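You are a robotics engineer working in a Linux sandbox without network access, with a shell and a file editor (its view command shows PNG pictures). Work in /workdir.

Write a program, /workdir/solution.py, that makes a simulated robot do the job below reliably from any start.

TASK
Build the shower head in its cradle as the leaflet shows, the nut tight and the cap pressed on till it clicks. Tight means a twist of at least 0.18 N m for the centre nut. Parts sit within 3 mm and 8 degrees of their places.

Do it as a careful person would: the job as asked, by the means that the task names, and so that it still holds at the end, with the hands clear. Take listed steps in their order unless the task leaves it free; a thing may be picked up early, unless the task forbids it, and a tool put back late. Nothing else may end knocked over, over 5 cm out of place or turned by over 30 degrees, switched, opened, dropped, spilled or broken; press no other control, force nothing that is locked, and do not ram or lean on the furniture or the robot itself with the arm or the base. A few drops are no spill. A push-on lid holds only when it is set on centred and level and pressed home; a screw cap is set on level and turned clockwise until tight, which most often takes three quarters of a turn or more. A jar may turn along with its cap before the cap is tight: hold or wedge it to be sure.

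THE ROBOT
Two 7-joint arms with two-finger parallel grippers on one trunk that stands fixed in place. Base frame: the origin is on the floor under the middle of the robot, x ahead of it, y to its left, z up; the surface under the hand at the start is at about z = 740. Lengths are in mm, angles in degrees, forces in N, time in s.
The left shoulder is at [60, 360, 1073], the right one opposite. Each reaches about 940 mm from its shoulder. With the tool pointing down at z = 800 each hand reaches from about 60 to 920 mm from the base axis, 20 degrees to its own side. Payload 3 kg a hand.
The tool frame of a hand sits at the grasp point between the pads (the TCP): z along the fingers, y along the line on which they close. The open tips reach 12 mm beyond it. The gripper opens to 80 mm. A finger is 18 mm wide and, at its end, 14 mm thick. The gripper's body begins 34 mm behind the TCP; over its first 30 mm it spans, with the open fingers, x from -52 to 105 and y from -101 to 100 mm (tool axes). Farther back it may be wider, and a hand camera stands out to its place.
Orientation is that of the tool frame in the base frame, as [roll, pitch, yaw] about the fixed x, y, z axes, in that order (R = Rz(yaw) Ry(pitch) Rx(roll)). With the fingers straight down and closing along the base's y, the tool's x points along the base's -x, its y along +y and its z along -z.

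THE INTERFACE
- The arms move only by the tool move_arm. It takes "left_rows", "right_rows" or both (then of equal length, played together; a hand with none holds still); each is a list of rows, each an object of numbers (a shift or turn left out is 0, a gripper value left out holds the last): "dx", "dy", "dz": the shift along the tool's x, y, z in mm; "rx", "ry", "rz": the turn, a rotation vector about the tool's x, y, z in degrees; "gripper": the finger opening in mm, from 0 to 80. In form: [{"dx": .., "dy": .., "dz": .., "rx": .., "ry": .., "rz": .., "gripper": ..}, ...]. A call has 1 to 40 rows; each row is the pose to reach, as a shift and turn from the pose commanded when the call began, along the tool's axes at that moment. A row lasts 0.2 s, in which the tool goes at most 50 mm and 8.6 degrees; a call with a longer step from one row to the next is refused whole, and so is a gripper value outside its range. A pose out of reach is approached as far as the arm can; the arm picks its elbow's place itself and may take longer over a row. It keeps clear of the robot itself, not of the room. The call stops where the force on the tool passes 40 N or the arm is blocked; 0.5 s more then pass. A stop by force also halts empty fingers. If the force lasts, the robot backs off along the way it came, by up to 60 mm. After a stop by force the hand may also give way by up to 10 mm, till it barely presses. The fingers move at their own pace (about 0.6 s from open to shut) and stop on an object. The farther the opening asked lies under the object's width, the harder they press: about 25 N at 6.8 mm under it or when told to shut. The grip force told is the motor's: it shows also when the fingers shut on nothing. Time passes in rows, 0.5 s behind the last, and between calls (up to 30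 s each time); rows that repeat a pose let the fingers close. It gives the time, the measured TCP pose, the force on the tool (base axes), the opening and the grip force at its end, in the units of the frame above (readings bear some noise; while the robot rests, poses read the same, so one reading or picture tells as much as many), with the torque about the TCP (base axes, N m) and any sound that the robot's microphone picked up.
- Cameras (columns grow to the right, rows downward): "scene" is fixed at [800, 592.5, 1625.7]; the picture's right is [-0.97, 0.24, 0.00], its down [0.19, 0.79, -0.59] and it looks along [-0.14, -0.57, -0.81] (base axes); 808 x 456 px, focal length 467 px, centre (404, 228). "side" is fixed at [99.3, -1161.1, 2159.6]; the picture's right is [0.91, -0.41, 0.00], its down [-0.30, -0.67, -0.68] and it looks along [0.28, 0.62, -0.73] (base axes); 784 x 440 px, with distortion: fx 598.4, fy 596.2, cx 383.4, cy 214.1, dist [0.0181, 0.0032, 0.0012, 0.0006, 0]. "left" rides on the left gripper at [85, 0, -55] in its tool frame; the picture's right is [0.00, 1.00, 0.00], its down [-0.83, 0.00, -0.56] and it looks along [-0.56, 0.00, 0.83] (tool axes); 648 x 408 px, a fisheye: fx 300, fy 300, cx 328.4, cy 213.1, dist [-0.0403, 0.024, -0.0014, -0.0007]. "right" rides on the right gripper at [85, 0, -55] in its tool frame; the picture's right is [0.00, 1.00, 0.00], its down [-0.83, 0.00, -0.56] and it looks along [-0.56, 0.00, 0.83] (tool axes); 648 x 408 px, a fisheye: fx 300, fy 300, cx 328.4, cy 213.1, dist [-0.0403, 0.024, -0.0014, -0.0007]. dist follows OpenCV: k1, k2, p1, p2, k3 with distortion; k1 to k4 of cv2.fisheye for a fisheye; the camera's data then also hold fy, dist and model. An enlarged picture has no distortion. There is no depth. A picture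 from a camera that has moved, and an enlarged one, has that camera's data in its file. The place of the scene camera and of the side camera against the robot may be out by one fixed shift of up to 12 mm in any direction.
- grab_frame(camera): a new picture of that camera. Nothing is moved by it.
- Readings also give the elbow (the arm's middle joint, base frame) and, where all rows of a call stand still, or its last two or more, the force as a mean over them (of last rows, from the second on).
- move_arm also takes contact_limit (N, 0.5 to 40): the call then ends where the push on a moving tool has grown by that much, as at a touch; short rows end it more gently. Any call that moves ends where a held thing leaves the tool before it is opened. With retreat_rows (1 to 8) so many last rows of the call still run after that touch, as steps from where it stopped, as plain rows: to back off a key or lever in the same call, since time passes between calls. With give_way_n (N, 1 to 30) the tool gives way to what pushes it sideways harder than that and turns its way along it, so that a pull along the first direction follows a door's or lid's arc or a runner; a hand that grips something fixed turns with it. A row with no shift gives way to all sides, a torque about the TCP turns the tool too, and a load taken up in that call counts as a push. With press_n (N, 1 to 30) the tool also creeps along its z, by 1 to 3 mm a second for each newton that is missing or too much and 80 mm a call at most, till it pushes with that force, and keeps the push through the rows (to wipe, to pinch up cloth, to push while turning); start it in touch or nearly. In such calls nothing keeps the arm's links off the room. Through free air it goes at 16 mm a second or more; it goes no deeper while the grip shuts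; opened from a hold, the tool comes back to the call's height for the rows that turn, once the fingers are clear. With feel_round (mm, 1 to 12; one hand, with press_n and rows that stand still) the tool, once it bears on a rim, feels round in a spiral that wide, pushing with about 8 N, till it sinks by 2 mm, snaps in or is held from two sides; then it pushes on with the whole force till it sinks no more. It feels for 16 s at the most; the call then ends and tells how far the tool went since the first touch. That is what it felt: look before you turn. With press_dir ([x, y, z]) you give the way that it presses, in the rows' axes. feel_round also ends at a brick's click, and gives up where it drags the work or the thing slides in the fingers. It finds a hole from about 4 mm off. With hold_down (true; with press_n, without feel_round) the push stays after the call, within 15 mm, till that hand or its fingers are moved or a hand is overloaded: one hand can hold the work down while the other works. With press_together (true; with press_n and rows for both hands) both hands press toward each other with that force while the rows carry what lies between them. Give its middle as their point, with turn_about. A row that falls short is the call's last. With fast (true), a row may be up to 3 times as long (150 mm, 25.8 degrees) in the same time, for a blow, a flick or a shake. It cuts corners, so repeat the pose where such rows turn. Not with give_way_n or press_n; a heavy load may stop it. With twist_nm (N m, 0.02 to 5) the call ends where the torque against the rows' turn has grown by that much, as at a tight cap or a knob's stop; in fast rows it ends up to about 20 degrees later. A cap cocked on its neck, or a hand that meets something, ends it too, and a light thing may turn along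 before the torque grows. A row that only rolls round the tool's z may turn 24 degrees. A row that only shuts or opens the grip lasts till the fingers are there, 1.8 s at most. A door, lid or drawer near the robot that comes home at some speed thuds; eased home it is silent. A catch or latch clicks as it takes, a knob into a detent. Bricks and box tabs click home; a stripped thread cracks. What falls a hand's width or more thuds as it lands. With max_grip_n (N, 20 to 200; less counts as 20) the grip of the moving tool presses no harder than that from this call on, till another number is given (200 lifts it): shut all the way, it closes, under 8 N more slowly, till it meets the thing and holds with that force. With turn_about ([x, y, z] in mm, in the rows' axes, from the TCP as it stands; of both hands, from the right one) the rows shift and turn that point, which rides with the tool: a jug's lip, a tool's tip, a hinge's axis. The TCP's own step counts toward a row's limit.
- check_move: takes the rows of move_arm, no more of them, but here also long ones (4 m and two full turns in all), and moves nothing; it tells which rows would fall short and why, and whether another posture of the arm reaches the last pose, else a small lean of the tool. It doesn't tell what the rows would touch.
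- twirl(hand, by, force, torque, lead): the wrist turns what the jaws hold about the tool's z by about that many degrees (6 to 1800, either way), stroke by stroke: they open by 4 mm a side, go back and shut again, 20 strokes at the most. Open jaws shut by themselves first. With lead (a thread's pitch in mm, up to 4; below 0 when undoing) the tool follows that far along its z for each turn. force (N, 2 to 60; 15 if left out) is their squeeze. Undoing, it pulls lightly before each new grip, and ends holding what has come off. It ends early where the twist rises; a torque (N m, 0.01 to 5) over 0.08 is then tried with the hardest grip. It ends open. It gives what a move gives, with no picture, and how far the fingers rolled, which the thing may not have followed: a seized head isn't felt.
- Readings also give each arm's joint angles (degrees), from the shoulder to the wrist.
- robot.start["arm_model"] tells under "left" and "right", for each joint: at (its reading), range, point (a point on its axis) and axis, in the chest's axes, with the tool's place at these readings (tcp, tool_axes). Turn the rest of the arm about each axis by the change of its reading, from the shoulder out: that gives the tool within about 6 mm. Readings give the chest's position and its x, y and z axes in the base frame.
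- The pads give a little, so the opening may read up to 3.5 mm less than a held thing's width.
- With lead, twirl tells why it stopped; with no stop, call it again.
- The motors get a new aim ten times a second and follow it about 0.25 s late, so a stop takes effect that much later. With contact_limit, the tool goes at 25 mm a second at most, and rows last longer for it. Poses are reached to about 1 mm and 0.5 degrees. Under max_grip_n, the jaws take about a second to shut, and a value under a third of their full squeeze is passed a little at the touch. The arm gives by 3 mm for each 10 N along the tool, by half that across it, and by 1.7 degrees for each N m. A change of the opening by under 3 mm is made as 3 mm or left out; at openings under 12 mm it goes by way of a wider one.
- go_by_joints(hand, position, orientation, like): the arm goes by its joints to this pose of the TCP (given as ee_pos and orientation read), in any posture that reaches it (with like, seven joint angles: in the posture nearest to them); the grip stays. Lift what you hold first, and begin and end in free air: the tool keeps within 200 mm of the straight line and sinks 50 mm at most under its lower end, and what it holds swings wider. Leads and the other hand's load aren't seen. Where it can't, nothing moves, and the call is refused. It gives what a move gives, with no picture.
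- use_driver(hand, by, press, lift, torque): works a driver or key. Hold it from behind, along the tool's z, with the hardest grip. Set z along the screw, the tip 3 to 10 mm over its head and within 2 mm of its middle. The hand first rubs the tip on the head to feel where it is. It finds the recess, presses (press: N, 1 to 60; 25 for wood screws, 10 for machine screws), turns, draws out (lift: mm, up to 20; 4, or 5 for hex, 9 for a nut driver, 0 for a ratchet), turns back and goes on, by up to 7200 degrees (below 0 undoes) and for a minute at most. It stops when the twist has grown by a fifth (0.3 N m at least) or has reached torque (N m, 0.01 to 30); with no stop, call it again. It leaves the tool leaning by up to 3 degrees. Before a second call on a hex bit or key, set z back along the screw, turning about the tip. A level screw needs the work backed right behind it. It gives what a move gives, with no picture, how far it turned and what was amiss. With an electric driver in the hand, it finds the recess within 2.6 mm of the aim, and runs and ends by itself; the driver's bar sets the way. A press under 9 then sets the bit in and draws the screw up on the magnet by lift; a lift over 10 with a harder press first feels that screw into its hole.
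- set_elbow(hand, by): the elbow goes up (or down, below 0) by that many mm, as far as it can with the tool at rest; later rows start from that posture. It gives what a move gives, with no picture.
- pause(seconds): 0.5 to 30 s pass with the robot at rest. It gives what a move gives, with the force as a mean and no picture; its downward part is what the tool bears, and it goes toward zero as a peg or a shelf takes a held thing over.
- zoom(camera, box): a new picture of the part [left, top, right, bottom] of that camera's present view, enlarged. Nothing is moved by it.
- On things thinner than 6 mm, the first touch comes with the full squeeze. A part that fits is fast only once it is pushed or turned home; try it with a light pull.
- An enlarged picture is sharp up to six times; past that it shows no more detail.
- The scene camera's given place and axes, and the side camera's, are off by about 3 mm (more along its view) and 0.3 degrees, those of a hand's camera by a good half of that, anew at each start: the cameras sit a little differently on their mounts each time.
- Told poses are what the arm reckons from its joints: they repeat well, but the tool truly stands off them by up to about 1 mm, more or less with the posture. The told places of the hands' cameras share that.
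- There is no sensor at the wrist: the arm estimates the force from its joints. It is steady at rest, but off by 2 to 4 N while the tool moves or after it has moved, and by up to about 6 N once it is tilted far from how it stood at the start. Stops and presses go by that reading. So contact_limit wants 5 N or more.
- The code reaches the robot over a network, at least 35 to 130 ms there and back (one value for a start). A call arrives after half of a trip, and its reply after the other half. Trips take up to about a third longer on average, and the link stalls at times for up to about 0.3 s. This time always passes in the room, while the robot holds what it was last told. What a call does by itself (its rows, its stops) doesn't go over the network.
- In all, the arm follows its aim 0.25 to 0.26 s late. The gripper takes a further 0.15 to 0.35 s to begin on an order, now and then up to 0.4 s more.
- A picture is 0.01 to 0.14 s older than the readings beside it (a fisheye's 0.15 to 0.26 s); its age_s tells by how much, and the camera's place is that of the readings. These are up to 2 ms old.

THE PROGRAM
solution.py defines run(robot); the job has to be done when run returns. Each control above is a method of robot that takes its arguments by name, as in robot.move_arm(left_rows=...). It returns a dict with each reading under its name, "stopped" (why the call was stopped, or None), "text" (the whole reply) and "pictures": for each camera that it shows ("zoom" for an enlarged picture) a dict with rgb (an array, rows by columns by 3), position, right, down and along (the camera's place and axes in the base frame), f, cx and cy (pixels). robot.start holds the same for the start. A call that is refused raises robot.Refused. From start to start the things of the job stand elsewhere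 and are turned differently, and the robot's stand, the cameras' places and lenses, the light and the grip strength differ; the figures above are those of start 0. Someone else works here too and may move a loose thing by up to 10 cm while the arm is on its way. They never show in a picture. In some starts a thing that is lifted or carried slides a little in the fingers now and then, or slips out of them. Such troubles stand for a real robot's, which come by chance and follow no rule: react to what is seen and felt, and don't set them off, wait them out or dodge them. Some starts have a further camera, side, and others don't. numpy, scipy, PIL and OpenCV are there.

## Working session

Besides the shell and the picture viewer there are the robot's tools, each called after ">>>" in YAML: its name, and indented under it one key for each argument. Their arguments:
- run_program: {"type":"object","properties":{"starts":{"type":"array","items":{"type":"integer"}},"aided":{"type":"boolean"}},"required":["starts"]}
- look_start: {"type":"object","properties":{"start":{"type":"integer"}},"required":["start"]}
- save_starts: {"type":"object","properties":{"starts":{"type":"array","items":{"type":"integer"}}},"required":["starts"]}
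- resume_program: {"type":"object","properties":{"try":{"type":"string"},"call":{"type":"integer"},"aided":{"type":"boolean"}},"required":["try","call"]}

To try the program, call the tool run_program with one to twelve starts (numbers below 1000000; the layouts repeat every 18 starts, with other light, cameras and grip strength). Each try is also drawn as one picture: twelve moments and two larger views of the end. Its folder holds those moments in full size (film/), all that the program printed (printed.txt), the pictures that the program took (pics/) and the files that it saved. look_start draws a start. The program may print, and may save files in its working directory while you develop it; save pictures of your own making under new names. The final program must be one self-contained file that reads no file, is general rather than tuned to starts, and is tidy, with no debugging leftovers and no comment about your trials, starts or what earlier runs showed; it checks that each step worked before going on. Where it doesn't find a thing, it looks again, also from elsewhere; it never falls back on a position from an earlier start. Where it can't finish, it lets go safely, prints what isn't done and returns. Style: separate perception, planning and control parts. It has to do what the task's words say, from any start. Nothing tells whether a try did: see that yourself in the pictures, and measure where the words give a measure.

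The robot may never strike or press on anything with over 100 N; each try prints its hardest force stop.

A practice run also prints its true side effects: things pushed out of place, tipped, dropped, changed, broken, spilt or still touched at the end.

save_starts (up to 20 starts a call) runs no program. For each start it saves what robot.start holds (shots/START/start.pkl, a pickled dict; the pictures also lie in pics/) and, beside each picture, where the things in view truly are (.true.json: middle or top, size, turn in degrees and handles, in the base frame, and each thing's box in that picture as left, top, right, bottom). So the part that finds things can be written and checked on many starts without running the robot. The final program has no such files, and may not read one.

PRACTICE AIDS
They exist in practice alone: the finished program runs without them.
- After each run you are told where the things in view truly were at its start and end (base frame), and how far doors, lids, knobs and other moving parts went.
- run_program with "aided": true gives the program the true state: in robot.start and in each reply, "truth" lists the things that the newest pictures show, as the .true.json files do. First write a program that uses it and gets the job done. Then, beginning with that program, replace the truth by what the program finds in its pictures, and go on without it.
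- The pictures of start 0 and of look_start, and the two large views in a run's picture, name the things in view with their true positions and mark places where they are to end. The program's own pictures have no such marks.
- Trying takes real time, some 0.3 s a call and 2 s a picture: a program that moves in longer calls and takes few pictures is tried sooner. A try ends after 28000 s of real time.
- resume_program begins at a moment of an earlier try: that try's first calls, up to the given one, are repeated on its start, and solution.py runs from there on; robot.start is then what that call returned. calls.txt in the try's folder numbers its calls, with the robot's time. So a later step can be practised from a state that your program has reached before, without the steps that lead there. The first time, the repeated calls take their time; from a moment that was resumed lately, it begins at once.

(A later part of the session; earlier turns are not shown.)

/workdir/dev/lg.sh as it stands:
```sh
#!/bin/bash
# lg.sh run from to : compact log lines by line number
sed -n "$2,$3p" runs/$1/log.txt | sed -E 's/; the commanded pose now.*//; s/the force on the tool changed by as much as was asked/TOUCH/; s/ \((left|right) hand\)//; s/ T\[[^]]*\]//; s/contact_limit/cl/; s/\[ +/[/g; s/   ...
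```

>>> resume_program:
  try: "021_start7"
  call: 93
  aided: true

```text
start 7: the program ran to its end; ended at 380 s after 119 calls; force stops 0; side effects: none; picture: runs/025_start7/film.png
truly, at the start (base frame, mm): white strainer middle [519.0, -63.0, 744.0], turned 106.0 degrees; flow limiter middle [791.0, -48.0, 744.0], turned -75.0 degrees; rubber seal middle [585.0, 195.0, 753.0], turned -90.0 degrees; pod carrier middle [765.0, 195.0, 757.0], turned -90.0 degrees; rain pod middle [597.0, -330.0, 750.0], turned -120.0 degrees; mist pod middle [637.0, -261.0, 750.0], turned -117.0 degrees; rain pod middle [534.0, -210.0, 750.0], turned 138.0 degrees; mist pod middle [518.0, -459.0, 750.0], turned -165.0 degrees; rain pod middle [442.0, -6.0, 750.0], turned 60.0 degrees; mist pod middle [474.0, -334.0, 750.0], turned 177.0 degrees; pulse turbine middle [389.0, -204.0, 745.0], turned 75.0 degrees; spray face middle [756.0, -471.0, 750.0], turned 63.0 degrees; centre nut middle [569.0, 392.0, 746.0], turned 65.0 degrees; trim cap middle [837.0, 405.0, 748.0], turned 64.0 degrees; shower housing middle [650.0, 0.0, 796.0], turned -90.0 degrees
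truly, at the end (base frame, mm): white strainer middle [650.0, 0.0, 793.0], turned 123.0 degrees; flow limiter middle [650.0, 0.0, 802.0], turned -161.0 degrees; rubber seal middle [585.0, 195.0, 753.0], turned -90.0 degrees; pod carrier middle [765.0, 195.0, 757.0], turned -90.0 degrees; rain pod middle [597.0, -330.0, 750.0], turned -120.0 degrees; mist pod middle [637.0, -261.0, 750.0], turned -117.0 degrees; rain pod middle [534.0, -210.0, 750.0], turned 138.0 degrees; mist pod middle [518.0, -459.0, 750.0], turned -165.0 degrees; rain pod middle [442.0, -6.0, 750.0], turned 60.0 degrees; mist pod middle [474.0, -334.0, 750.0], turned 177.0 degrees; pulse turbine middle [389.0, -204.0, 745.0], turned 75.0 degrees; spray face middle [756.0, -471.0, 750.0], turned 63.0 degrees; centre nut middle [569.0, 392.0, 746.0], turned 65.0 degrees; trim cap middle [837.0, 405.0, 748.0], turned 64.0 degrees
```

>>> resume_program:
  try: "021_start13"
  call: 301
  aided: true

```text
start 13: the program ran to its end; ended at 766 s after 121 calls; force stops 0; side effects: none; picture: runs/026_start13/film.png
truly, at the start (base frame, mm): white strainer middle [782.0, 20.0, 744.0], turned -132.0 degrees; flow limiter middle [497.0, 93.0, 744.0], turned -111.0 degrees; rubber seal middle [585.0, 245.0, 753.0], turned -90.0 degrees; pod carrier middle [765.0, 245.0, 757.0], turned -90.0 degrees; rain pod middle [517.0, -19.0, 750.0], turned -93.0 degrees; mist pod middle [821.0, -64.0, 750.0], turned 99.0 degrees; rain pod middle [643.0, -162.0, 750.0], turned -35.0 degrees; mist pod middle [802.0, 96.0, 750.0], turned 95.0 degrees; rain pod middle [588.0, -217.0, 750.0], turned 161.0 degrees; mist pod middle [387.0, -6.0, 750.0], turned 118.0 degrees; pulse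 turbine middle [505.0, -252.0, 745.0], turned 41.0 degrees; spray face middle [858.0, -305.0, 750.0], turned 91.0 degrees; centre nut middle [531.0, 406.0, 746.0], turned -20.0 degrees; trim cap middle [650.0, 376.0, 748.0], turned 46.0 degrees; shower housing middle [650.0, 50.0, 796.0], turned -90.0 degrees
truly, at the end (base frame, mm): white strainer middle [651.0, 50.0, 793.0], turned -175.0 degrees; flow limiter middle [650.0, 49.0, 802.0], turned -130.0 degrees; rubber seal middle [650.0, 50.0, 804.0], turned -117.0 degrees; pod carrier middle [650.0, 50.0, 814.0], turned -90.0 degrees; rain pod middle [674.0, 11.0, 821.0], turned -85.0 degrees; mist pod middle [627.0, 11.0, 821.0], turned 172.0 degrees; rain pod middle [605.0, 50.0, 821.0], turned -16.0 degrees; mist pod middle [627.0, 90.0, 821.0], turned 56.0 degrees; rain pod middle [673.0, 89.0, 821.0], turned -177.0 degrees; mist pod middle [696.0, 50.0, 821.0], turned 113.0 degrees; pulse turbine middle [505.0, -252.0, 745.0], turned 41.0 degrees; spray face middle [858.0, -305.0, 750.0], turned 91.0 degrees; centre nut middle [531.0, 406.0, 746.0], turned -20.0 degrees; trim cap middle [650.0, 376.0, 748.0], turned 46.0 degrees
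```

```bash
cd /workdir; for r in 025_start7 026_start13; do n=$(grep -n "^>> sweep" runs/$r/log.txt | head -1 | cut -d: -f1); dev/lg.sh $r $((n-3)) $((n+11)) 230; grep "^>> take\|^>> sweep\|TROUBLE" runs/$r/log.txt | cut -c1-150; done; grep -h "go_by_joints" runs/023*/log.txt | sed -E 's/\{.*\}//' | cut -c1-200 | head -8
```

```text
>> gather [call 64]
>> choose flow limiter [call 64]
#65 t=290.1 R n=34 g=80.0 -> [761.1, -0.5, 889.9] [-140.5, 15.5, -17.5] F[-2.2, -0.6, -0.6] w=80.0 gf=0.0 J[-21,77,67,76,-33,45,-129] 
>> sweep flow limiter@[754. -4. 740.75] tilt 0.0 yaw 0.0 [761.07 0.03 787.3 ] yaw -17.4 [28. 48.5 0. ] [call 65]
 fit32 #66 flow limiter [754.04 -3.72 741.31] tilt 0.1 yaw 0.0 sup 0.87 n 152 (moved [0.04 0.28 0.57])
#67 t=291.4 R n=3 g= -> [760.7, 0.3, 877.2] [-140.2, 15.9, -17.4] F[-2.6, -0.6, 1.1] w=80.0 gf=0.0 J[-21,79,67,75,-32,44,-130] 
#68 t=296.0 R n=20 g= {'cl': 7.0} -> [760.4, 0.6, 786.2] [-140.2, 15.9, -17.4] F[-1.3, -0.2, -0.6] w=80.0 gf=0.1 J[-17,86,63,70,-33,41,-135] 
 TRUE #69 flow limiter [776.0, 35.0, 744.0] yaw -73.0 tilt 0
#69 t=299.7 R n=16 g= {'cl': 7.0} -> [788.0, 49.3, 787.6] [-140.6, 15.6, -17.4] F[-2.7, -0.8, 2.0] w=79.8 gf=0.1 J[-2,91,62,46,-28,48,-139] 
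 TRUE #70 flow limiter [776.0, 35.0, 744.0] yaw -74.0 tilt 0
#70 t=301.7 R n=7 g= -> [786.3, 45.1, 811.4] [-140.5, 15.5, -17.5] F[-2.1, 0.2, -1.1] w=80.0 gf=0.0 J[-5,87,62,53,-28,47,-137] 
>> survey [call 70]
#71 t=307.6 R n=26 g= -> [400.0, -400.7, 1018.7] [179.9, 0.2, -179.7] F[-0.9, -0.6, 0.1] w=80.0 gf=0.2 J[-33,-37,27,159,19,57,-22] 
#72 t=309.0 L n=4 g=80.0 -> [476.0, 490.1, 1040.4] [179.8, -18.2, -180.0] F[1.1, 1.2, 0.0] w=80.0 gf=0.1 J[-1,-7,-14,129,-6,76,-12] 
#74 t=311.2 L n=6 g=80.0 -> [646.0, 489.2, 1041.7] [-179.8, -18.0, 179.9] F[0.9, 2.5, 0.6] w=80.0 gf=0.1 J[-2,22,-12,91,0,85,-13] 
>> sweep flow limiter@[754.    -4.   740.75] tilt 0.0 yaw 0.0 [761.07   0.03 787.3 ] yaw -17.4 [28.  48.5  0. ]  [call 65]
>> take grasp(flow limiter@[774.    36.   740.75] tilt 0.0 yaw 0.0 L yaw 12 lean -0 open 35 cost 13.6)   [call 97]
>> gather [call 65]
>> choose mist pod240 [call 65]
#66 t=678.9 R n=36 g=80.0 -> [781.9, 24.8, 891.4] [-151.5, 8.7, -40.5] F[-2.4, -1.7, 1.3] w=79.9 gf=0.0 J[4,56,31,75,-7,32,-114] 
>> sweep mist pod@[772. 20. 739.43] tilt 0.0 yaw 0.0 [780.57 25.62 783.09] yaw -40.3 [22.63 22.63 0. ] [call 66]
 fit30 #67 mist pod [773.7 20.9 740.46] tilt 0.3 yaw 0.0 sup 0.91 n 188 (moved [1.7 0.9 1.04])
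#68 t=680.4 R n=3 g= -> [783.5, 26.2, 874.8] [-151.7, 8.8, -40.1] F[-1.7, -0.4, 0.4] w=79.9 gf=0.1 J[5,59,31,73,-8,32,-115] 
#69 t=684.9 R n=19 g= {'cl': 7.0} -> [783.0, 25.9, 785.7] [-151.7, 8.8, -40.1] F[-0.3, -0.9, 0.7] w=79.9 gf=0.0 J[7,69,29,68,-9,27,-117] 
 TRUE #70 mist pod [790.0, 38.0, 750.0] yaw 106.0 tilt 0
#70 t=687.5 R n=10 g= {'cl': 7.0} -> [805.1, 49.2, 784.8] [-151.8, 8.9, -40.6] F[-1.7, -1.0, 0.0] w=79.9 gf=0.1 J[12,77,28,51,-9,34,-116] 
#71 t=689.5 R n=7 g= -> [801.8, 46.2, 809.4] [-151.8, 8.8, -40.6] F[-1.8, -0.3, 0.2] w=79.9 gf=0.0 J[10,72,29,57,-9,33,-115] 
>> survey [call 71]
#72 t=695.0 R n=24 g= -> [400.0, -402.0, 1019.1] [179.7, 0.3, 179.8] F[-0.8, -0.6, 0.7] w=79.9 gf=0.1 J[-1,-34,-6,159,-4,54,-4] 
#73 t=696.4 L n=4 g=80.0 -> [474.5, 491.0, 1037.8] [180.0, -17.9, 180.0] F[-0.4, -0.5, 1.0] w=79.5 gf=0.0 J[-48,-8,32,129,-1,75,-17] 
#75 t=698.4 L n=6 g=80.0 -> [643.9, 490.3, 1037.0] [179.9, -17.9, 180.0] F[-1.5, -0.3, -0.7] w=79.5 gf=0.0 J[-40,25,35,92,-16,86,-2] 
#77 t=699.9 L n=4 g=80.0 -> [734.8, 469.9, 1038.3] [180.0, -0.2, -179.8] F[-1.1, -1.2, 0.9] w=79.5 gf=0.1 J[-36,30,34,87,-18,69,1] 
>> sweep mist pod@[772.    20.   739.43] tilt 0.0 yaw 0.0 [780.57  25.62 783.09] yaw -40.3 [22.63 22.63  0.  ]  [call 66]
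>> take grasp(mist pod@[788.    38.   739.43] tilt 0.0 yaw 0.0 L yaw -150 lean -4 open 34 cost 15.5)   [call 98]
#164 t=317.9 L go_by_joints n= g=  -> [400.4, 400.4, 1019.1] [-179.5, 0.2, 179.7] F[-1.1, -0.6, 0.5] T[-0.11, -0.15, -0.03] w=79.9 gf=0.1 J[-3,-34,-4,159,-2,54,-5] 
#179 t=368.7 L go_by_joints n= g=  -> [400.9, 401.3, 1021.7] [179.7, 0.0, 179.6] F[0.5, 1.1, 0.6] T[0.01, 0.08, 0.13] w=80.1 gf=0.1 J[-3,-34,-4,159,-3,55,-5] 
#538 t=1002.3 L go_by_joints n= g=  -> [400.4, 401.0, 1019.9] [180.0, 0.2, 179.8] F[0.9, -0.1, -0.1] T[0.1, 0.09, 0.12] w=40.6 gf=0.2 J[-4,-34,-3,159,-2,54,-5] 
```

```bash
cd /workdir; ls; ls dev dev/src; cat dev/build.sh; wc -l dev/src/*
```

```text
dev
log.txt
pics
runs
shots
solution.py
start0
view
dev:
build.sh
cal2.pkl
cal_cam.pkl
cal_tool.pkl
col.pkl
colstat.py
e1.py
e2.py
e3.py
e4.py
e5.py
e6.py
e7.py
ehead.py
geo.py
h2.py
hooks.py
hough.py
lg.sh
lib0.py
meas.py
meas2.py
meas3.py
mkworlds.py
mont.py
nut.py
old
ortho.py
resume.py
search.py
search2.py
src
stat.py
stuck.pkl
sub.py
tdet.py
tfit.py
tmove.py
tnudge.py
tplan.py
trake.py
wl.py
worlds.pkl
wview.py

dev/src:
10_base.py
20_models.py
30_fit.py
35_calib.py
40_detect.py
50_plan.py
55_grasp.py
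60_control.py
70_job.py
#!/bin/bash
# build.sh [final | dev | experiment file]
cd /workdir
if [ "$1" = final ]; then cat dev/src/*.py > solution.py
else cat dev/src/*.py dev/hooks.py > solution.py; [ -f "$1" ] && cat "$1" >> solution.py; fi
python3 -c "import ast;ast.parse(open('solution.py').read())" && wc -l solution.py
  106 dev/src/10_base.py
  194 dev/src/20_models.py
  190 dev/src/30_fit.py
   23 dev/src/35_calib.py
  216 dev/src/40_detect.py
   65 dev/src/50_plan.py
  468 dev/src/55_grasp.py
  189 dev/src/60_control.py
  481 dev/src/70_job.py
 1932 total
```

```bash
cd /workdir; cat dev/src/10_base.py dev/src/20_models.py
```

```text
"""Assemble a shower head in its cradle with a two-armed robot.

Sections: geometry, part models, perception, planning, control, the job.
Lengths are in mm, angles in degrees, forces in N.  A pose is a 4 x 4 matrix;
the frame of a part lies in the middle of its underside, z along its axis.
"""
import contextlib
import functools
import itertools
import math
import re
from dataclasses import dataclass, field

import cv2
import numpy as np
from scipy import ndimage
from scipy.optimize import least_squares
from scipy.spatial.transform import Rotation


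# ------------------------------------------------------------------ geometry

UP = np.array([0.0, 0.0, 1.0])
AREA_CORNER, AREA_SIZE = np.array([220, -720]), np.array([940, 1440])    # what the maps cover


def pose(position=(0, 0, 0), rotation=None):
    matrix = np.eye(4)
    matrix[:3, 3] = position
    if rotation is not None:
        matrix[:3, :3] = rotation
    return matrix


def turn(vector):
    """Rotation matrix of a rotation vector."""
    return Rotation.from_rotvec(np.array(vector, float), degrees=True).as_matrix()


def turn_vector(rotation):
    return Rotation.from_matrix(rotation).as_rotvec(degrees=True)


def inverse(frame):
    return pose(-frame[:3, :3].T @ frame[:3, 3], frame[:3, :3].T)


def apply(frame, points):
    return np.asarray(points, float) @ frame[:3, :3].T + frame[:3, 3]


def apply_each(frames, points):
    frames = np.reshape(frames, (-1, 4, 4))
    return points @ frames[:, :3, :3].transpose(0, 2, 1) + frames[:, None, :3, 3]


def shifted(frame, shift):
    return pose(shift) @ frame


def raised(frame, height):
    return shifted(frame, UP * height)


def upright(position, yaw=0.0):
    return pose(position, turn(UP * yaw))


def turned(frame, angle):
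    """A pose turned about its own z."""
    return frame @ upright((0, 0, 0), angle)


def wrap(angle, period=360.0):
    return (angle + period / 2) % period - period / 2


def unit(vectors):
    return vectors / np.linalg.norm(vectors, axis=-1, keepdims=True)


def heading(vectors):
    return np.degrees(np.arctan2(vectors[..., 1], vectors[..., 0]))


def direction(angle):
    return np.array([math.cos(math.radians(angle)), math.sin(math.radians(angle)), 0.0])


def yaw_of(frame):
    return heading(frame[:3, 0])


def tilt_of(frame):
    return math.degrees(math.acos(np.clip(frame[2, 2], -1, 1)))


def apart(a, b):
    """Horizontal distance between the origins of two poses."""
    return float(np.linalg.norm(a[:2, 3] - b[:2, 3]))


def pointing(yaw, lean=0.0):
    """Tool rotation with the fingers down, the hand camera facing `yaw`,
    and the fingers swung toward `yaw` by `lean`."""
    return turn(UP * yaw) @ turn([0, -lean, 0]) @ np.diag([-1.0, 1.0, -1.0])


# --------------------------------------------------------------- part models

POD_CIRCLE = 46.0       # radius on which the six sockets and holes lie
FLOOR, LEDGE, RIM, SHOULDER, POST_TOP = 49.0, 61.0, 75.0, 94.8, 106.0   # heights in the housing
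CARRIER_PLATE = 3.8     # thickness of the carrier under its sockets
TABLE_GUESS = 740.0     # until the cameras have measured it
REST_HEIGHT = 10        # the wooden rests
LEAFLET_SLOPE, LEAFLET_HEIGHT = 2.0, 275.0


@dataclass(eq=False)
class Model:
    """A part as a body of revolution; all figures are (radius, height)."""
    name: str
    tint: str
    profile: list                               # outline of the solid
    edges: list                                 # circles that show as edges
    walls: list = field(default_factory=list)   # (radius, low, high) silhouettes
    sixfold: list = field(default_factory=list)  # circles round each socket or hole
    sockets: tuple = None                       # six raised rings
    grip: tuple = None                          # gripped wall's radius, finger tips' height
    grip_low: float = 1.2                       # lowest height that leaning tips may have
    by_wall: bool = False                       # a ring that is pinched by its wall
    hull: list = None                           # outline round blades that one sees through

    CELL = 0.2

    def __post_init__(self):
        corners = np.array(self.profile, float)
        self.radius, self.height = corners.max(axis=0)
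        self.bore = corners[:, 0].min()
        self.large = self.radius > 50
        self._core = cv2.erode(self._section(self.profile), np.ones((5, 5), np.uint8)).astype(bool)
        solid = self._section(self.hull or self.profile)
        self._tops = np.where(solid.any(axis=0),
                              (len(solid) - 1 - solid[::-1].argmax(axis=0)) * self.CELL, -np.inf)

    def _section(self, corners):
        cells = np.round(np.array(corners) / self.CELL).astype(np.int32)
        return cv2.fillPoly(np.zeros(cells.max(axis=0)[::-1] + 3, np.uint8), [cells], 1)

    @property
    def width(self):
        """What lies between the fingers."""
        return self.radius - self.bore if self.by_wall else 2 * self.grip[0]

    def encloses(self, points):
        """Which points of the part's frame lie well inside it."""
        column = (np.hypot(points[..., 0], points[..., 1]) / self.CELL).astype(int)
        row = np.floor(points[..., 2] / self.CELL).astype(int)
        rows, columns = self._core.shape
        return (row >= 0) & self._core[np.clip(row, 0, rows - 1), np.minimum(column, columns - 1)]

    def top(self, radius):
        """Height of the upper surface at these radii; minus infinity beside the part."""
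        return self._tops[np.minimum((radius / self.CELL).astype(int), len(self._tops) - 1)]

    def outline(self, eye):
        """Points and tangents of the edges, for an eye given in the part's frame."""
        circles = [(np.zeros(3), *edge) for edge in self.edges]
        circles += [(POD_CIRCLE * direction(angle), *edge)
                    for edge in self.sixfold for angle in range(0, 360, 60)]
        points, tangents = [], []
        for centre, radius, height in circles:
            count = int(np.clip(2.5 * radius, 20, 110)) if centre.any() else int(np.clip(4 * radius, 40, 110))
            angles = np.arange(count) * (2 * np.pi / count)
            out = np.stack([np.cos(angles), np.sin(angles), 0 * angles], axis=1)
            points.append(centre + radius * out + height * UP)
            tangents.append(np.cross(UP, out))
        distance = np.hypot(eye[0], eye[1])
        for radius, low, high in self.walls:
            if distance > 2 * radius:
                heights = np.arange(low + 0.7, high - 0.5, max(0.8, (high - low) / 24))
                for side in (-1, 1):
                    angle = heading(eye) + side * math.degrees(math.acos(radius / distance))
                    points.append(radius * direction(angle) + np.outer(heights, UP))
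                    tangents.append(np.tile(UP, (len(heights), 1)))
        return np.concatenate(points), np.concatenate(tangents)


def ring(inner, outer, height):
    return [(inner, 0), (outer, 0), (outer, height), (inner, height)]


def pod(name, tint):
    return Model(name, tint, [(0, 0), (14, 0), (14, 10), (11.8, 10), (11.8, 18), (10, 20), (0, 20)],
                 edges=[(13.9, 0.4), (13.9, 10), (11.7, 18), (9.9, 20)],
                 walls=[(13.9, 0, 10), (11.7, 11, 18)], grip=(11.8, 11.5), grip_low=11.0)


HOUSING = Model(
    "housing", "pale",
    [(0, 0), (82, 0), (82, 5), (66, 5), (66, 45), (78, 45), (78, RIM), (74.4, RIM), (74.4, LEDGE),
     (65.9, LEDGE), (65.9, FLOOR), (6, FLOOR), (6, SHOULDER), (4.8, SHOULDER), (4.8, 103.5),
     (4, POST_TOP), (0, POST_TOP)],
    edges=[(77.95, RIM - 0.35), (74.4, RIM), (65.9, LEDGE), (4, POST_TOP)],
    walls=[(6, FLOOR + 4, SHOULDER - 1)])
STRAINER = Model("strainer", "pale", ring(6.5, 17, 9),
                 edges=[(6.5, 9), (17, 8.55), (17, 0.3), (6.5, 0)], grip=(17, 2.5))
LIMITER = Model("flow limiter", "green", ring(6.5, 12.5, 8.5),
                edges=[(6.5, 8.5), (12.5, 8.1), (12.5, 0.3), (6.5, 0)],
                walls=[(12.5, 0, 8)], grip=(12.5, 2.0))
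SEAL = Model("seal", "dark", ring(66.4, 73.1, 5.6),
             edges=[(66.4, 5.6), (73.1, 5.1), (66.4, 0.2), (73.1, 0.4)], grip=(69.75, 1.6), by_wall=True)
CARRIER = Model(
    "pod carrier", "pale",
    [(6.7, 0), (73.5, 0), (73.5, CARRIER_PLATE), (12, CARRIER_PLATE), (12, 14), (11, 15), (6.7, 15)],
    edges=[(73.5, 3.1), (73.5, 0.3), (6.7, 15), (12, 13.9)],
    sixfold=[(4.9, 3.7), (14.6, 7.9), (16.5, 7.4)], sockets=(16.5, 8.0), grip=(12, 9.0), grip_low=5.0)
RAIN_POD, MIST_POD = pod("rain pod", "blue"), pod("mist pod", "orange")
TURBINE = Model("turbine", "red", [(12.5, 0), (24, 0), (24, 1.2), (16.5, 1.2), (16.5, 9.3), (12.5, 9.3)],
                edges=[(12.5, 9.3), (16.5, 8.9), (24, 0.4), (12.5, 0)], grip=(24, 2.5),
                hull=ring(12.5, 24, 9.3))
FACE = Model(
    "spray face", "pale",
    [(74.5, 0), (78, 0), (78, 10), (19, 10), (19, 18.5), (18, 19.7), (6.7, 19.7), (6.7, 7), (74.5, 7)],
    edges=[(78, 8.8), (77.3, 10), (6.7, 19.7), (19, 18.5), (18, 19.7)],
    sixfold=[(12.6, 10)], grip=(19, 11.5), grip_low=11.2)
NUT = Model("centre nut", "brass", ring(5.4, 15, 12), edges=[(5.4, 12), (15, 11.5), (15, 0.4)], grip=(15, 2.0))
CAP = Model("trim cap", "dark", [(15.3, 0), (19, 0), (19, 14), (16.9, 16), (0, 16), (0, 13), (15.3, 13)],
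            edges=[(19, 14), (16.9, 16), (18.7, 0.3)], walls=[(18.7, 0, 10)], grip=(19, 4.0))


@dataclass(eq=False)
class Step:
    """One step of the leaflet."""
    model: Model
    seat: float             # height of the part's place
    guide: float            # height from which it has to be centred
    drop: float = 0.0       # how far over its place the fingers may let it go
    proud: float = 0.0      # how far over its place it rests until it is screwed or pressed on
    socket: float = None    # bearing of its socket on the carrier

    @property
    def poise(self):
        """The height from which the part is lowered."""
        return max(POST_TOP + 7, self.guide + 13)


CARRIER_SEAT = LEDGE + SEAL.height
DECK = CARRIER_SEAT + CARRIER_PLATE
STEPS = [
    Step(STRAINER, FLOOR, SHOULDER, drop=16),
    Step(LIMITER, FLOOR + STRAINER.height, SHOULDER, drop=9),
    Step(SEAL, LEDGE, RIM, drop=14),
    Step(CARRIER, CARRIER_SEAT, SHOULDER, drop=5),
    *[Step(RAIN_POD, DECK, DECK + 4.2, drop=1.5, socket=angle) for angle in (60, 180, 300)],
    *[Step(MIST_POD, DECK, DECK + 4.2, drop=1.5, socket=angle) for angle in (0, 120, 240)],
    Step(TURBINE, DECK, CARRIER_SEAT + CARRIER.height, drop=10),
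    Step(FACE, RIM, SHOULDER - 7, drop=6),
    Step(NUT, SHOULDER, POST_TOP, proud=9.2),
    Step(CAP, SHOULDER, SHOULDER + NUT.height, proud=2),
]
THREAD_PITCH = 1.5


@dataclass(eq=False)
class Thing:
    model: Model
    pose: np.ndarray

    @property
    def middle(self):
        return apply(self.pose, UP * self.model.height / 2)

    def encloses(self, points):
        return self.model.encloses(apply(inverse(self.pose), points))

    def top(self, places):
        """Height of the upper surface over horizontal places."""
        offsets = places - self.middle[:2]
        slope = offsets @ self.pose[:2, 2] / self.pose[2, 2]
        heights = self.model.top(np.linalg.norm(offsets, axis=-1))
        if self.model.sockets:
            radius, height = self.model.sockets
            for angle in range(0, 360, 60):
                centre = apply(self.pose, POD_CIRCLE * direction(angle))[:2]
                heights[np.linalg.norm(places - centre, axis=-1) < radius] = height
        return self.pose[2, 3] - slope + heights


@dataclass
class Gripper:
    """Fingers and palm at a tool pose, as far as they hide things from the camera."""
    pose: np.ndarray
    opening: float

    def encloses(self, points):
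        x, y, z = np.moveaxis(apply(inverse(self.pose), points), -1, 0)
        out = np.abs(y) - self.opening / 2
        finger = (np.abs(x) < 11) & (z < 13) & (out > -1.2) & (out < np.clip(10 - z, 15.5, 29))
        return finger | ((np.abs(x) < 33) & (z < -33))
```

```bash
cd /workdir; cat dev/src/30_fit.py dev/src/35_calib.py dev/src/40_detect.py
```

```text
# ---------------------------------------------------------------- perception

class View:
    """A picture with the pose and the lens of its camera."""

    def __init__(self, picture, frame):
        self.rgb = np.asarray(picture["rgb"])
        self.frame = frame
        self.eye = frame[:3, 3]
        self.focal = np.array([picture["f"], picture.get("fy", picture["f"])], float)
        self.centre = np.array([picture["cx"], picture["cy"]], float)
        self.model = picture.get("model")
        self.distortion = picture.get("dist")
        self.size = np.array(self.rgb.shape[1::-1])
        self._gradients = {}

    def project(self, points):
        local = (np.asarray(points, float) - self.eye) @ self.frame[:3, :3]
        depth = local[..., 2:]
        if self.model == "fisheye":
            radius = np.maximum(np.linalg.norm(local[..., :2], axis=-1, keepdims=True), 1e-9)
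            angle = np.arctan2(radius, depth)
            bent = angle * np.polyval([*self.distortion[3::-1], 1.0], angle ** 2)
            plane = local[..., :2] * bent / radius
        else:
            plane = local[..., :2] / np.maximum(depth, 1e-3)
        return plane * self.focal + self.centre

    def contains(self, pixels, margin=3):
        return np.all((pixels > margin) & (pixels < self.size - 1 - margin), axis=-1)

    def scale(self, point):
        """Pixels per mm at a point."""
        return self.focal[0] / max(np.linalg.norm(point - self.eye), 1.0)

    def edge_strength(self, pixels, normals, blur):
        """Contrast across the normals, less the contrast along the edge."""
        blur = round(blur, 1)
        if blur not in self._gradients:
            smooth = cv2.GaussianBlur(np.sqrt(self.rgb.astype(np.float32) / 255 + 0.02), (0, 0), blur)
            self._gradients[blur] = [cv2.Sobel(smooth, -1, *axis) * (blur / 8)
                                     for axis in ((1, 0), (0, 1))]
        gx, gy = (sample(image, pixels) for image in self._gradients[blur])
        nx, ny = normals[..., :1], normals[..., 1:]
        across = np.linalg.norm(gx * nx + gy * ny, axis=-1)
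        along = np.linalg.norm(gx * ny - gy * nx, axis=-1)
        return np.maximum(across - 1.5 * along, 0.0)


def sample(image, pixels):
    """Interpolated values of an image at an array of pixel places of any shape."""
    flat = np.asarray(pixels, np.float32).reshape(-1, 2)
    count, width = len(flat), 1024
    flat = np.pad(flat, ((0, -count % width + width), (0, 0))).reshape(-1, width, 2)
    values = cv2.remap(image, flat, None, cv2.INTER_LINEAR)
    return values.reshape(-1, *image.shape[2:])[:count].reshape(*pixels.shape[:-1], *image.shape[2:])


def visible_outline(view, thing, blockers):
    """The edge points and tangents of a thing that nothing hides, in its own frame."""
    points, tangents = thing.model.outline(apply(inverse(thing.pose), view.eye))
    places = apply(thing.pose, points)
    seen = view.contains(view.project(places), margin=6)
    rays = view.eye - places[seen]
    rays /= np.linalg.norm(rays, axis=1, keepdims=True)
    steps = np.concatenate([np.arange(0.8, 20, 0.8), np.arange(20, 170, 1.6)])
    steps = steps[steps < np.linalg.norm(view.eye - thing.middle) - 10]
    paths = places[seen, None] + steps[:, None] * rays[:, None]
    hidden = np.zeros(len(paths), bool)
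    for blocker in [thing, *blockers]:
        hidden |= blocker.encloses(paths).any(axis=1)
    seen[seen] = ~hidden
    return points[seen], tangents[seen]


@dataclass
class Fit:
    pose: np.ndarray
    support: float      # share of the visible outline that lies on edges of the picture
    count: int          # number of visible outline points


class EdgeFit:
    """Finds the pose of a thing by laying its outline on the edges of a picture.

    `spread` is the doubt about the guess: shifts along and turns about `axes`.
    """
    BLURS = np.array([1.0, 1.5, 2.3, 3.5, 5.5, 8.0])
    FAINT = 0.004       # weakest contrast that counts as an edge

    def __init__(self, view, thing, spread, blockers=(), axes=np.eye(3)):
        self.view, self.thing, self.blockers, self.axes = view, thing, blockers, axes
        self.spread = np.maximum(np.array(spread, float), 1e-3)
        self.scale = view.scale(thing.middle)

    def solve(self):
        change = np.zeros(6)
        for improve in (self._search, self._polish):
            moved = Thing(self.thing.model, self._poses(change[None])[0])
            self.points, self.tangents = visible_outline(self.view, moved, self.blockers)
            if len(self.points) < 15:
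                return Fit(self.thing.pose, 0.0, 0)
            change = improve(change)
        tolerance = max(1.3, 0.22 * self.scale)
        offsets, strengths, _ = self._nearest_edges(change, 2.5 * tolerance)
        support = np.mean((np.abs(offsets) < tolerance) & (strengths > self.FAINT))
        return Fit(self._poses(change[None])[0], float(support), len(self.points))

    def _poses(self, changes):
        changes = changes * self.spread
        turns = turn(changes[:, 3:] @ self.axes.T)
        middle, guess = self.thing.middle, self.thing.pose
        poses = np.tile(np.eye(4), (len(changes), 1, 1))
        poses[:, :3, :3] = turns @ guess[:3, :3]
        poses[:, :3, 3] = middle + changes[:, :3] @ self.axes.T + turns @ (guess[:3, 3] - middle)
        return poses

    def _pixels(self, changes, points):
        return self.view.project(apply_each(self._poses(changes), points))

    def _normals(self, change):
        along = (self._pixels(change[None], self.points + 0.05 * self.tangents)
                 - self._pixels(change[None], self.points))[0]
        along /= np.linalg.norm(along, axis=1, keepdims=True) + 1e-12
        return along[:, ::-1] * [1, -1]

    def _search(self, mean):
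        """Cross-entropy search, from a blurred picture to a sharp one."""
        random = np.random.default_rng(0)
        covariance = np.eye(6)
        chosen = slice(None, None, max(1, len(self.points) // 220))
        for stage in range(14):
            changes = random.multivariate_normal(mean, covariance, 900 if stage == 0 else 260)
            changes[0] = mean
            pixels, normals = self._pixels(changes, self.points[chosen]), self._normals(mean)[chosen]
            scatter = np.sqrt(np.mean(np.sum((pixels - pixels[0]) * normals, axis=-1) ** 2))
            if scatter < 0.6:
                break
            blur = self.BLURS[np.abs(self.BLURS - scatter / 3.5).argmin()]
            strength = self.view.edge_strength(pixels, normals, blur)
            scores = np.mean(strength / (strength + 0.02), axis=1) - 0.002 * np.sum(changes ** 2, axis=1)
            best = changes[np.argsort(-scores)[:24]]
            weights = np.log(25 / np.arange(1, 25))
            mean = np.average(best, axis=0, weights=weights)
            covariance = 0.8 * np.cov(best.T, aweights=weights) + 0.2 * covariance
        return mean

    def _nearest_edges(self, change, reach):
        pixels, normals = self._pixels(change[None], self.points)[0], self._normals(change)
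        steps = np.linspace(-reach, reach, 2 * int(4 * reach) + 1)
        strength = self.view.edge_strength(pixels[:, None] + steps[:, None] * normals[:, None],
                                           normals[:, None], 1.0)
        strength = ndimage.gaussian_filter1d(strength, 1.5, axis=1, mode="nearest")
        peaks = np.zeros_like(strength)
        inner = strength[:, 1:-1]
        peaks[:, 1:-1] = inner * ((inner >= strength[:, :-2]) & (inner > strength[:, 2:]))
        best = np.argmax(peaks * np.exp(-2 * (steps / reach) ** 2), axis=1)
        return steps[best], peaks[np.arange(len(best)), best], normals

    def _polish(self, change):
        """Gauss-Newton steps toward the nearest edges."""
        noise = max(0.7, 0.1 * self.scale)
        for reach in noise * np.array([5, 4, 3, 3, 3]):
            offsets, strengths, normals = self._nearest_edges(change, reach)
            pixels = self._pixels(np.vstack([change, change + 1e-3 * np.eye(6)]), self.points)
            slopes = np.sum((pixels[1:] - pixels[0]) * normals, axis=-1).T / 1e-3
            weights = strengths ** 2 / (strengths ** 2 + (2 * self.FAINT) ** 2)
            weights = weights / (noise ** 2 + offsets ** 2) * min(1.0, 40 / len(offsets))
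            change = change + np.linalg.solve(slopes.T @ (weights[:, None] * slopes) + np.eye(6),
                                              slopes.T @ (weights * offsets) - change)
        return change


def best_fit(view, thing, spreads, blockers=(), axes=np.eye(3)):
    """Tries ever wider doubts about a guess until the outline fits well."""
    best = None
    for spread in spreads:
        fit = EdgeFit(view, thing, spread, blockers, axes).solve()
        if best is None or fit.support > best.support + 0.06:
            best = fit
        if best.support > 0.8:
            break
    return best


def camera_frame(picture):
    axes = np.array([picture["right"], picture["down"], picture["along"]], float).T
    return pose(picture["position"], Rotation.from_matrix(axes).as_matrix())


def calibrate(mount, sightings):
    """Corrects the told camera mount from sightings of the housing.

    A sighting is the tool's pose and the housing's pose in the camera's frame.
    Gives the mount and the housing's pose.
    """
    marks = np.outer([RIM - 10, POST_TOP], UP)

    def corrected(values):
        return mount @ pose(values[:3], turn(values[3:6]))

    def mismatch(values):
        return np.concatenate([apply(tool @ corrected(values) @ seen, marks) - (values[6:] + marks)
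                               for tool, seen in sightings]).ravel()

    def residuals(values):
        return np.concatenate([mismatch(values) / 0.3, values[:3] / 4.0, values[3:6] / 0.2])

    tool, seen = sightings[0]
    values = least_squares(residuals, [*np.zeros(6), *(tool @ mount @ seen)[:3, 3]], loss="soft_l1").x
    return corrected(values), pose(values[6:])


# Log brightness, redness and blueness against the table top: mean and spread.
TINTS = {
    "table": ((-0.10, 0.01, -0.01), (0.40, 0.055, 0.065)),
    "pale": ((0.50, 0.19, -0.23), (0.30, 0.06, 0.07)),
    "dark": ((-0.65, 0.16, -0.19), (0.25, 0.06, 0.07)),
    "green": ((-0.06, -0.44, -0.66), (0.35, 0.17, 0.17)),
    "blue": ((0.10, -0.34, 0.23), (0.35, 0.10, 0.08)),
    "red": ((-0.21, 0.95, -0.27), (0.35, 0.27, 0.12)),
    "brass": ((0.00, 0.35, -0.90), (0.45, 0.075, 0.20)),
    "orange": ((0.12, 0.65, -1.03), (0.35, 0.10, 0.18)),
    "wood": ((0.22, 0.39, -0.52), (0.30, 0.06, 0.08)),
}


def colour_features(rgb):
    red, green, blue = np.moveaxis(np.log(cv2.GaussianBlur(rgb.astype(np.float32), (0, 0), 0.8) + 6), -1, 0)
    return np.stack([(red + green + blue) / 3, red - green, blue - green], axis=-1)


def table_colour(features, seed=None):
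    """The commonest colour among the features, or the one nearest to the seed."""
    colour = np.median(features, axis=0) if seed is None else seed
    for _ in range(3):
        near = np.linalg.norm((features - colour)[:, 1:], axis=1) < 0.09
        if near.sum() > 200:
            colour = np.median(features[near], axis=0)
    return colour


def tint_shares(features):
    """How likely each tint is, for features that are taken against the table."""
    likelihoods = []
    for mean, spread in TINTS.values():
        distance = np.sum(((features - np.float32(mean)) / np.float32(spread)) ** 2, axis=-1)
        likelihoods.append((1 + distance / 8) ** -5.5 / np.prod(spread, dtype=np.float32))
    likelihoods = np.stack(likelihoods, axis=-1)
    return likelihoods / likelihoods.sum(axis=-1, keepdims=True)


def widened(mask, size):
    return ndimage.maximum_filter(mask, size)


def opened(mask, size):
    """The mask without what is narrower than `size` cells."""
    return widened(ndimage.minimum_filter(mask, size), size)


class TopView:
    """The tints of the work area as seen from above, put together from hand pictures."""
    CELL = 2
    SIDE = 684      # how far to either side parts are looked for
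    SHAPE = tuple(AREA_SIZE // CELL)
    PLACES = np.moveaxis(np.indices(SHAPE, float), 0, -1) * CELL + AREA_CORNER

    def __init__(self, views, table):
        self.views, self.table = views, table
        self._layers = {}
        self._shares = []
        for view in views:
            features = colour_features(view.rgb)
            pixels, weights = self._footprint(view, 0)
            colour = table_colour(sample(features, pixels[weights > 0.1]))
            self._shares.append(tint_shares(features - colour).astype(np.float32))

    def _footprint(self, view, height):
        points = np.dstack([self.PLACES, np.full(self.SHAPE, self.table + height)])
        local = (points - view.eye) @ view.frame[:3, :3]
        pixels = view.project(points)
        clear = (view.contains(pixels) & (local[..., 1] < 0.22 * local[..., 2])     # short of the fingers
                 & (np.hypot(local[..., 0], local[..., 1]) < 1.5 * local[..., 2]))  # within the lens
        steepness = (view.eye[2] - points[..., 2]) / np.linalg.norm(local, axis=-1)
        return pixels, clear * steepness ** 10

    def layer(self, height):
        """The share of each tint, and the cells that were seen, for things of this height."""
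        if height not in self._layers:
            total, weight = np.zeros((*self.SHAPE, len(TINTS)), np.float32), np.zeros(self.SHAPE, np.float32)
            for view, shares in zip(self.views, self._shares):
                pixels, weights = self._footprint(view, height)
                seen = weights > 0
                columns, rows = np.round(pixels[seen]).astype(int).T
                total[seen] += shares[rows, columns] * weights[seen, None]
                weight += weights
            shares = np.moveaxis(total / np.maximum(weight, 1e-9)[..., None], -1, 0)
            self._layers[height] = dict(zip(TINTS, shares)), weight > 0.01
        return self._layers[height]

    def ring_mean(self, values, seen, inner, outer):
        """For each cell, the mean of the values seen in a ring round it."""
        reach = math.ceil(outer / self.CELL)
        radii = self.CELL * np.hypot(*np.mgrid[-reach:reach + 1, -reach:reach + 1])
        kernel = np.float32((radii >= inner) & (radii <= outer))
        total, count = (cv2.filter2D(np.float32(image), -1, kernel / kernel.sum(), borderType=cv2.BORDER_CONSTANT)
                        for image in (values * seen, seen))
        return total / np.maximum(count, 0.75)

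    def peaks(self, scores, least, spacing):
        """Places of the best scores, the best first."""
        scores, found = cv2.GaussianBlur(scores, (0, 0), 0.8), []
        while scores.max() > least and len(found) < 6:
            place = self.PLACES[np.unravel_index(scores.argmax(), self.SHAPE)]
            found.append(place)
            scores[self.disc(place, spacing)] = 0
        return found

    def disc(self, place, radius):
        return np.sum((self.PLACES - place[:2]) ** 2, axis=-1) < radius ** 2

    def candidates(self, model, allowed=True):
        """Where the model's tint fills its shape and not its surroundings."""
        height = {HOUSING: RIM, SEAL: 14}.get(model, 12 if model.height > 14 else 7)
        shares, seen = self.layer(height)
        own, radius = shares[model.tint], model.radius
        if model is SEAL:
            scores = self.ring_mean(own, seen, 66, 74) - np.maximum(self.ring_mean(own, seen, 48, 58),
                                                                    self.ring_mean(own, seen, 82, 90))
        elif model.large:
            own = own + shares["dark"]
            scores = self.ring_mean(own, seen, 0.8 * radius, radius - 2) - self.ring_mean(own, seen, radius + 2, radius + 12)
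            scores = np.minimum(scores, self.ring_mean(own, seen, 12, 30))
        else:
            scores = (self.ring_mean(own, seen, model.bore, 0.9 * radius)
                      - self.ring_mean(own, seen, radius + 5, radius + 12))
        return self.peaks(scores * allowed, 0.3, 1.5 * radius)

    def hole_yaw(self, place):
        """The turn of the six holes or sockets of a disc."""
        shares, _ = self.layer(12)
        angles = np.radians(np.arange(0, 360, 3))
        circle = np.stack([np.cos(angles), np.sin(angles)], axis=1)
        cells = (place + np.multiply.outer(POD_CIRCLE + np.array([-3, 0, 3]), circle) - AREA_CORNER) / self.CELL
        pale = sample(np.ascontiguousarray(shares["pale"]), cells[..., ::-1]).mean(axis=0)
        return math.degrees(np.angle(np.sum(-pale * np.exp(6j * angles)))) / 6

    def confirm(self, model, place, blockers):
        """Fits a large thing's outline in the picture that shows it best."""
        height = 0 if model is HOUSING else 5
        guess = Thing(model, upright([*place, self.table + height], self.hole_yaw(place) if model.sixfold else 0))
        rim = [guess.middle + model.radius * direction(angle) for angle in range(0, 360, 30)]

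        def worth(view):
            pixels = view.project(rim)
            shown = np.mean(view.contains(pixels) & (pixels[:, 1] < view.centre[1] + 0.25 * view.focal[1]))
            return shown ** 2 * view.scale(guess.middle)

        spread = [5, 5, 6, 0.3, 0.3, 0] if model is HOUSING else [4, 4, 5, 4, 4, 3 * bool(model.sixfold)]
        return max((EdgeFit(view, guess, spread, blockers).solve()
                    for view in sorted(self.views, key=worth)[-2:]),
                   key=lambda fit: fit.support * min(fit.count, 250))

    def find_housing(self):
        fits = [self.confirm(HOUSING, place, []) for place in self.candidates(HOUSING)[:3]]
        best = max(fits, key=lambda fit: fit.support, default=None)
        return Thing(HOUSING, pose(best.pose[:3, 3])) if best and best.support > 0.6 else None

    def bulk(self, things):
        """The cells that are neither table nor these things: the leaflet, the floor, the unseen."""
        shares, seen = self.layer(7)
        other = ~seen | (shares["table"] < 0.5) | (np.abs(self.PLACES[..., 1]) > self.SIDE)
        for thing in things:
            other &= ~self.disc(thing.middle, thing.model.radius * (1.5 if thing.model is HOUSING else 1.1))
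        return opened(~opened(~other, 5), 33)

    def backdrop(self, things):
        """The cells from which on something tall, such as the leaflet, rises behind the table top."""
        bulk = self.bulk(things)
        foot = bulk & self.layer(7)[1] & np.maximum.accumulate(~bulk, axis=0)
        return np.maximum.accumulate(opened(foot, 5), axis=0)

    def find_parts(self, wanted, housing, missed=()):
        """The loose parts in view, for a list of the models that are still to be fitted.

        Places where a thing was `missed` before come last.
        """
        options = []
        for model in [model for model in (SEAL, CARRIER, FACE) if model in wanted]:
            for place in self.candidates(model, ~self.disc(housing.middle, 110))[:3]:
                fit = self.confirm(model, place, [housing])
                if fit.support > 0.55 and fit.count > 100:
                    options.append((fit.support, Thing(model, fit.pose)))
        things = []
        for _, thing in sorted(options, key=lambda option: -option[0]):
            if all(other.model is not thing.model and apart(other.pose, thing.pose) > 40 for other in things):
                things.append(thing)
        known = [housing, *things]
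        allowed = ~widened(self.bulk(known) | self.backdrop(known), 9)
        allowed &= ~self.disc(housing.middle, HOUSING.radius + 8)
        for thing in things:
            if thing.model is not SEAL:
                allowed &= ~self.disc(thing.middle, thing.model.radius - 10)
        for model in dict.fromkeys(wanted):
            if not model.large:
                found = [Thing(model, pose([*place, self.table])) for place in self.candidates(model, allowed)]
                found.sort(key=lambda thing: sum(other.model is model and apart(other.pose, thing.pose) < 15
                                                 for other in missed))
                things += found[:wanted.count(model)]
        return things

    def fixtures(self, things):
        """Heights over the table of what stands there besides these things."""
        shares, seen = self.layer(REST_HEIGHT)
        wood = seen & (shares["wood"] + shares["brass"] + shares["orange"] > 0.4)
        for thing in things:
            if thing.model is HOUSING or not thing.model.large:
                wood &= ~self.disc(thing.middle, thing.model.radius + 2)
        backdrop = self.backdrop([thing for thing in things if thing.model.large])
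        slope = np.minimum(LEAFLET_SLOPE * self.CELL * np.cumsum(backdrop, axis=0), LEAFLET_HEIGHT)
        return np.maximum(REST_HEIGHT * opened(wood, 3), widened(slope, 3))

    def room(self):
        """For each cell, how far the bare table top reaches round it."""
        shares, seen = self.layer(7)
        return self.CELL * ndimage.distance_transform_edt(seen & ~opened(shares["table"] < 0.5, 3))
```

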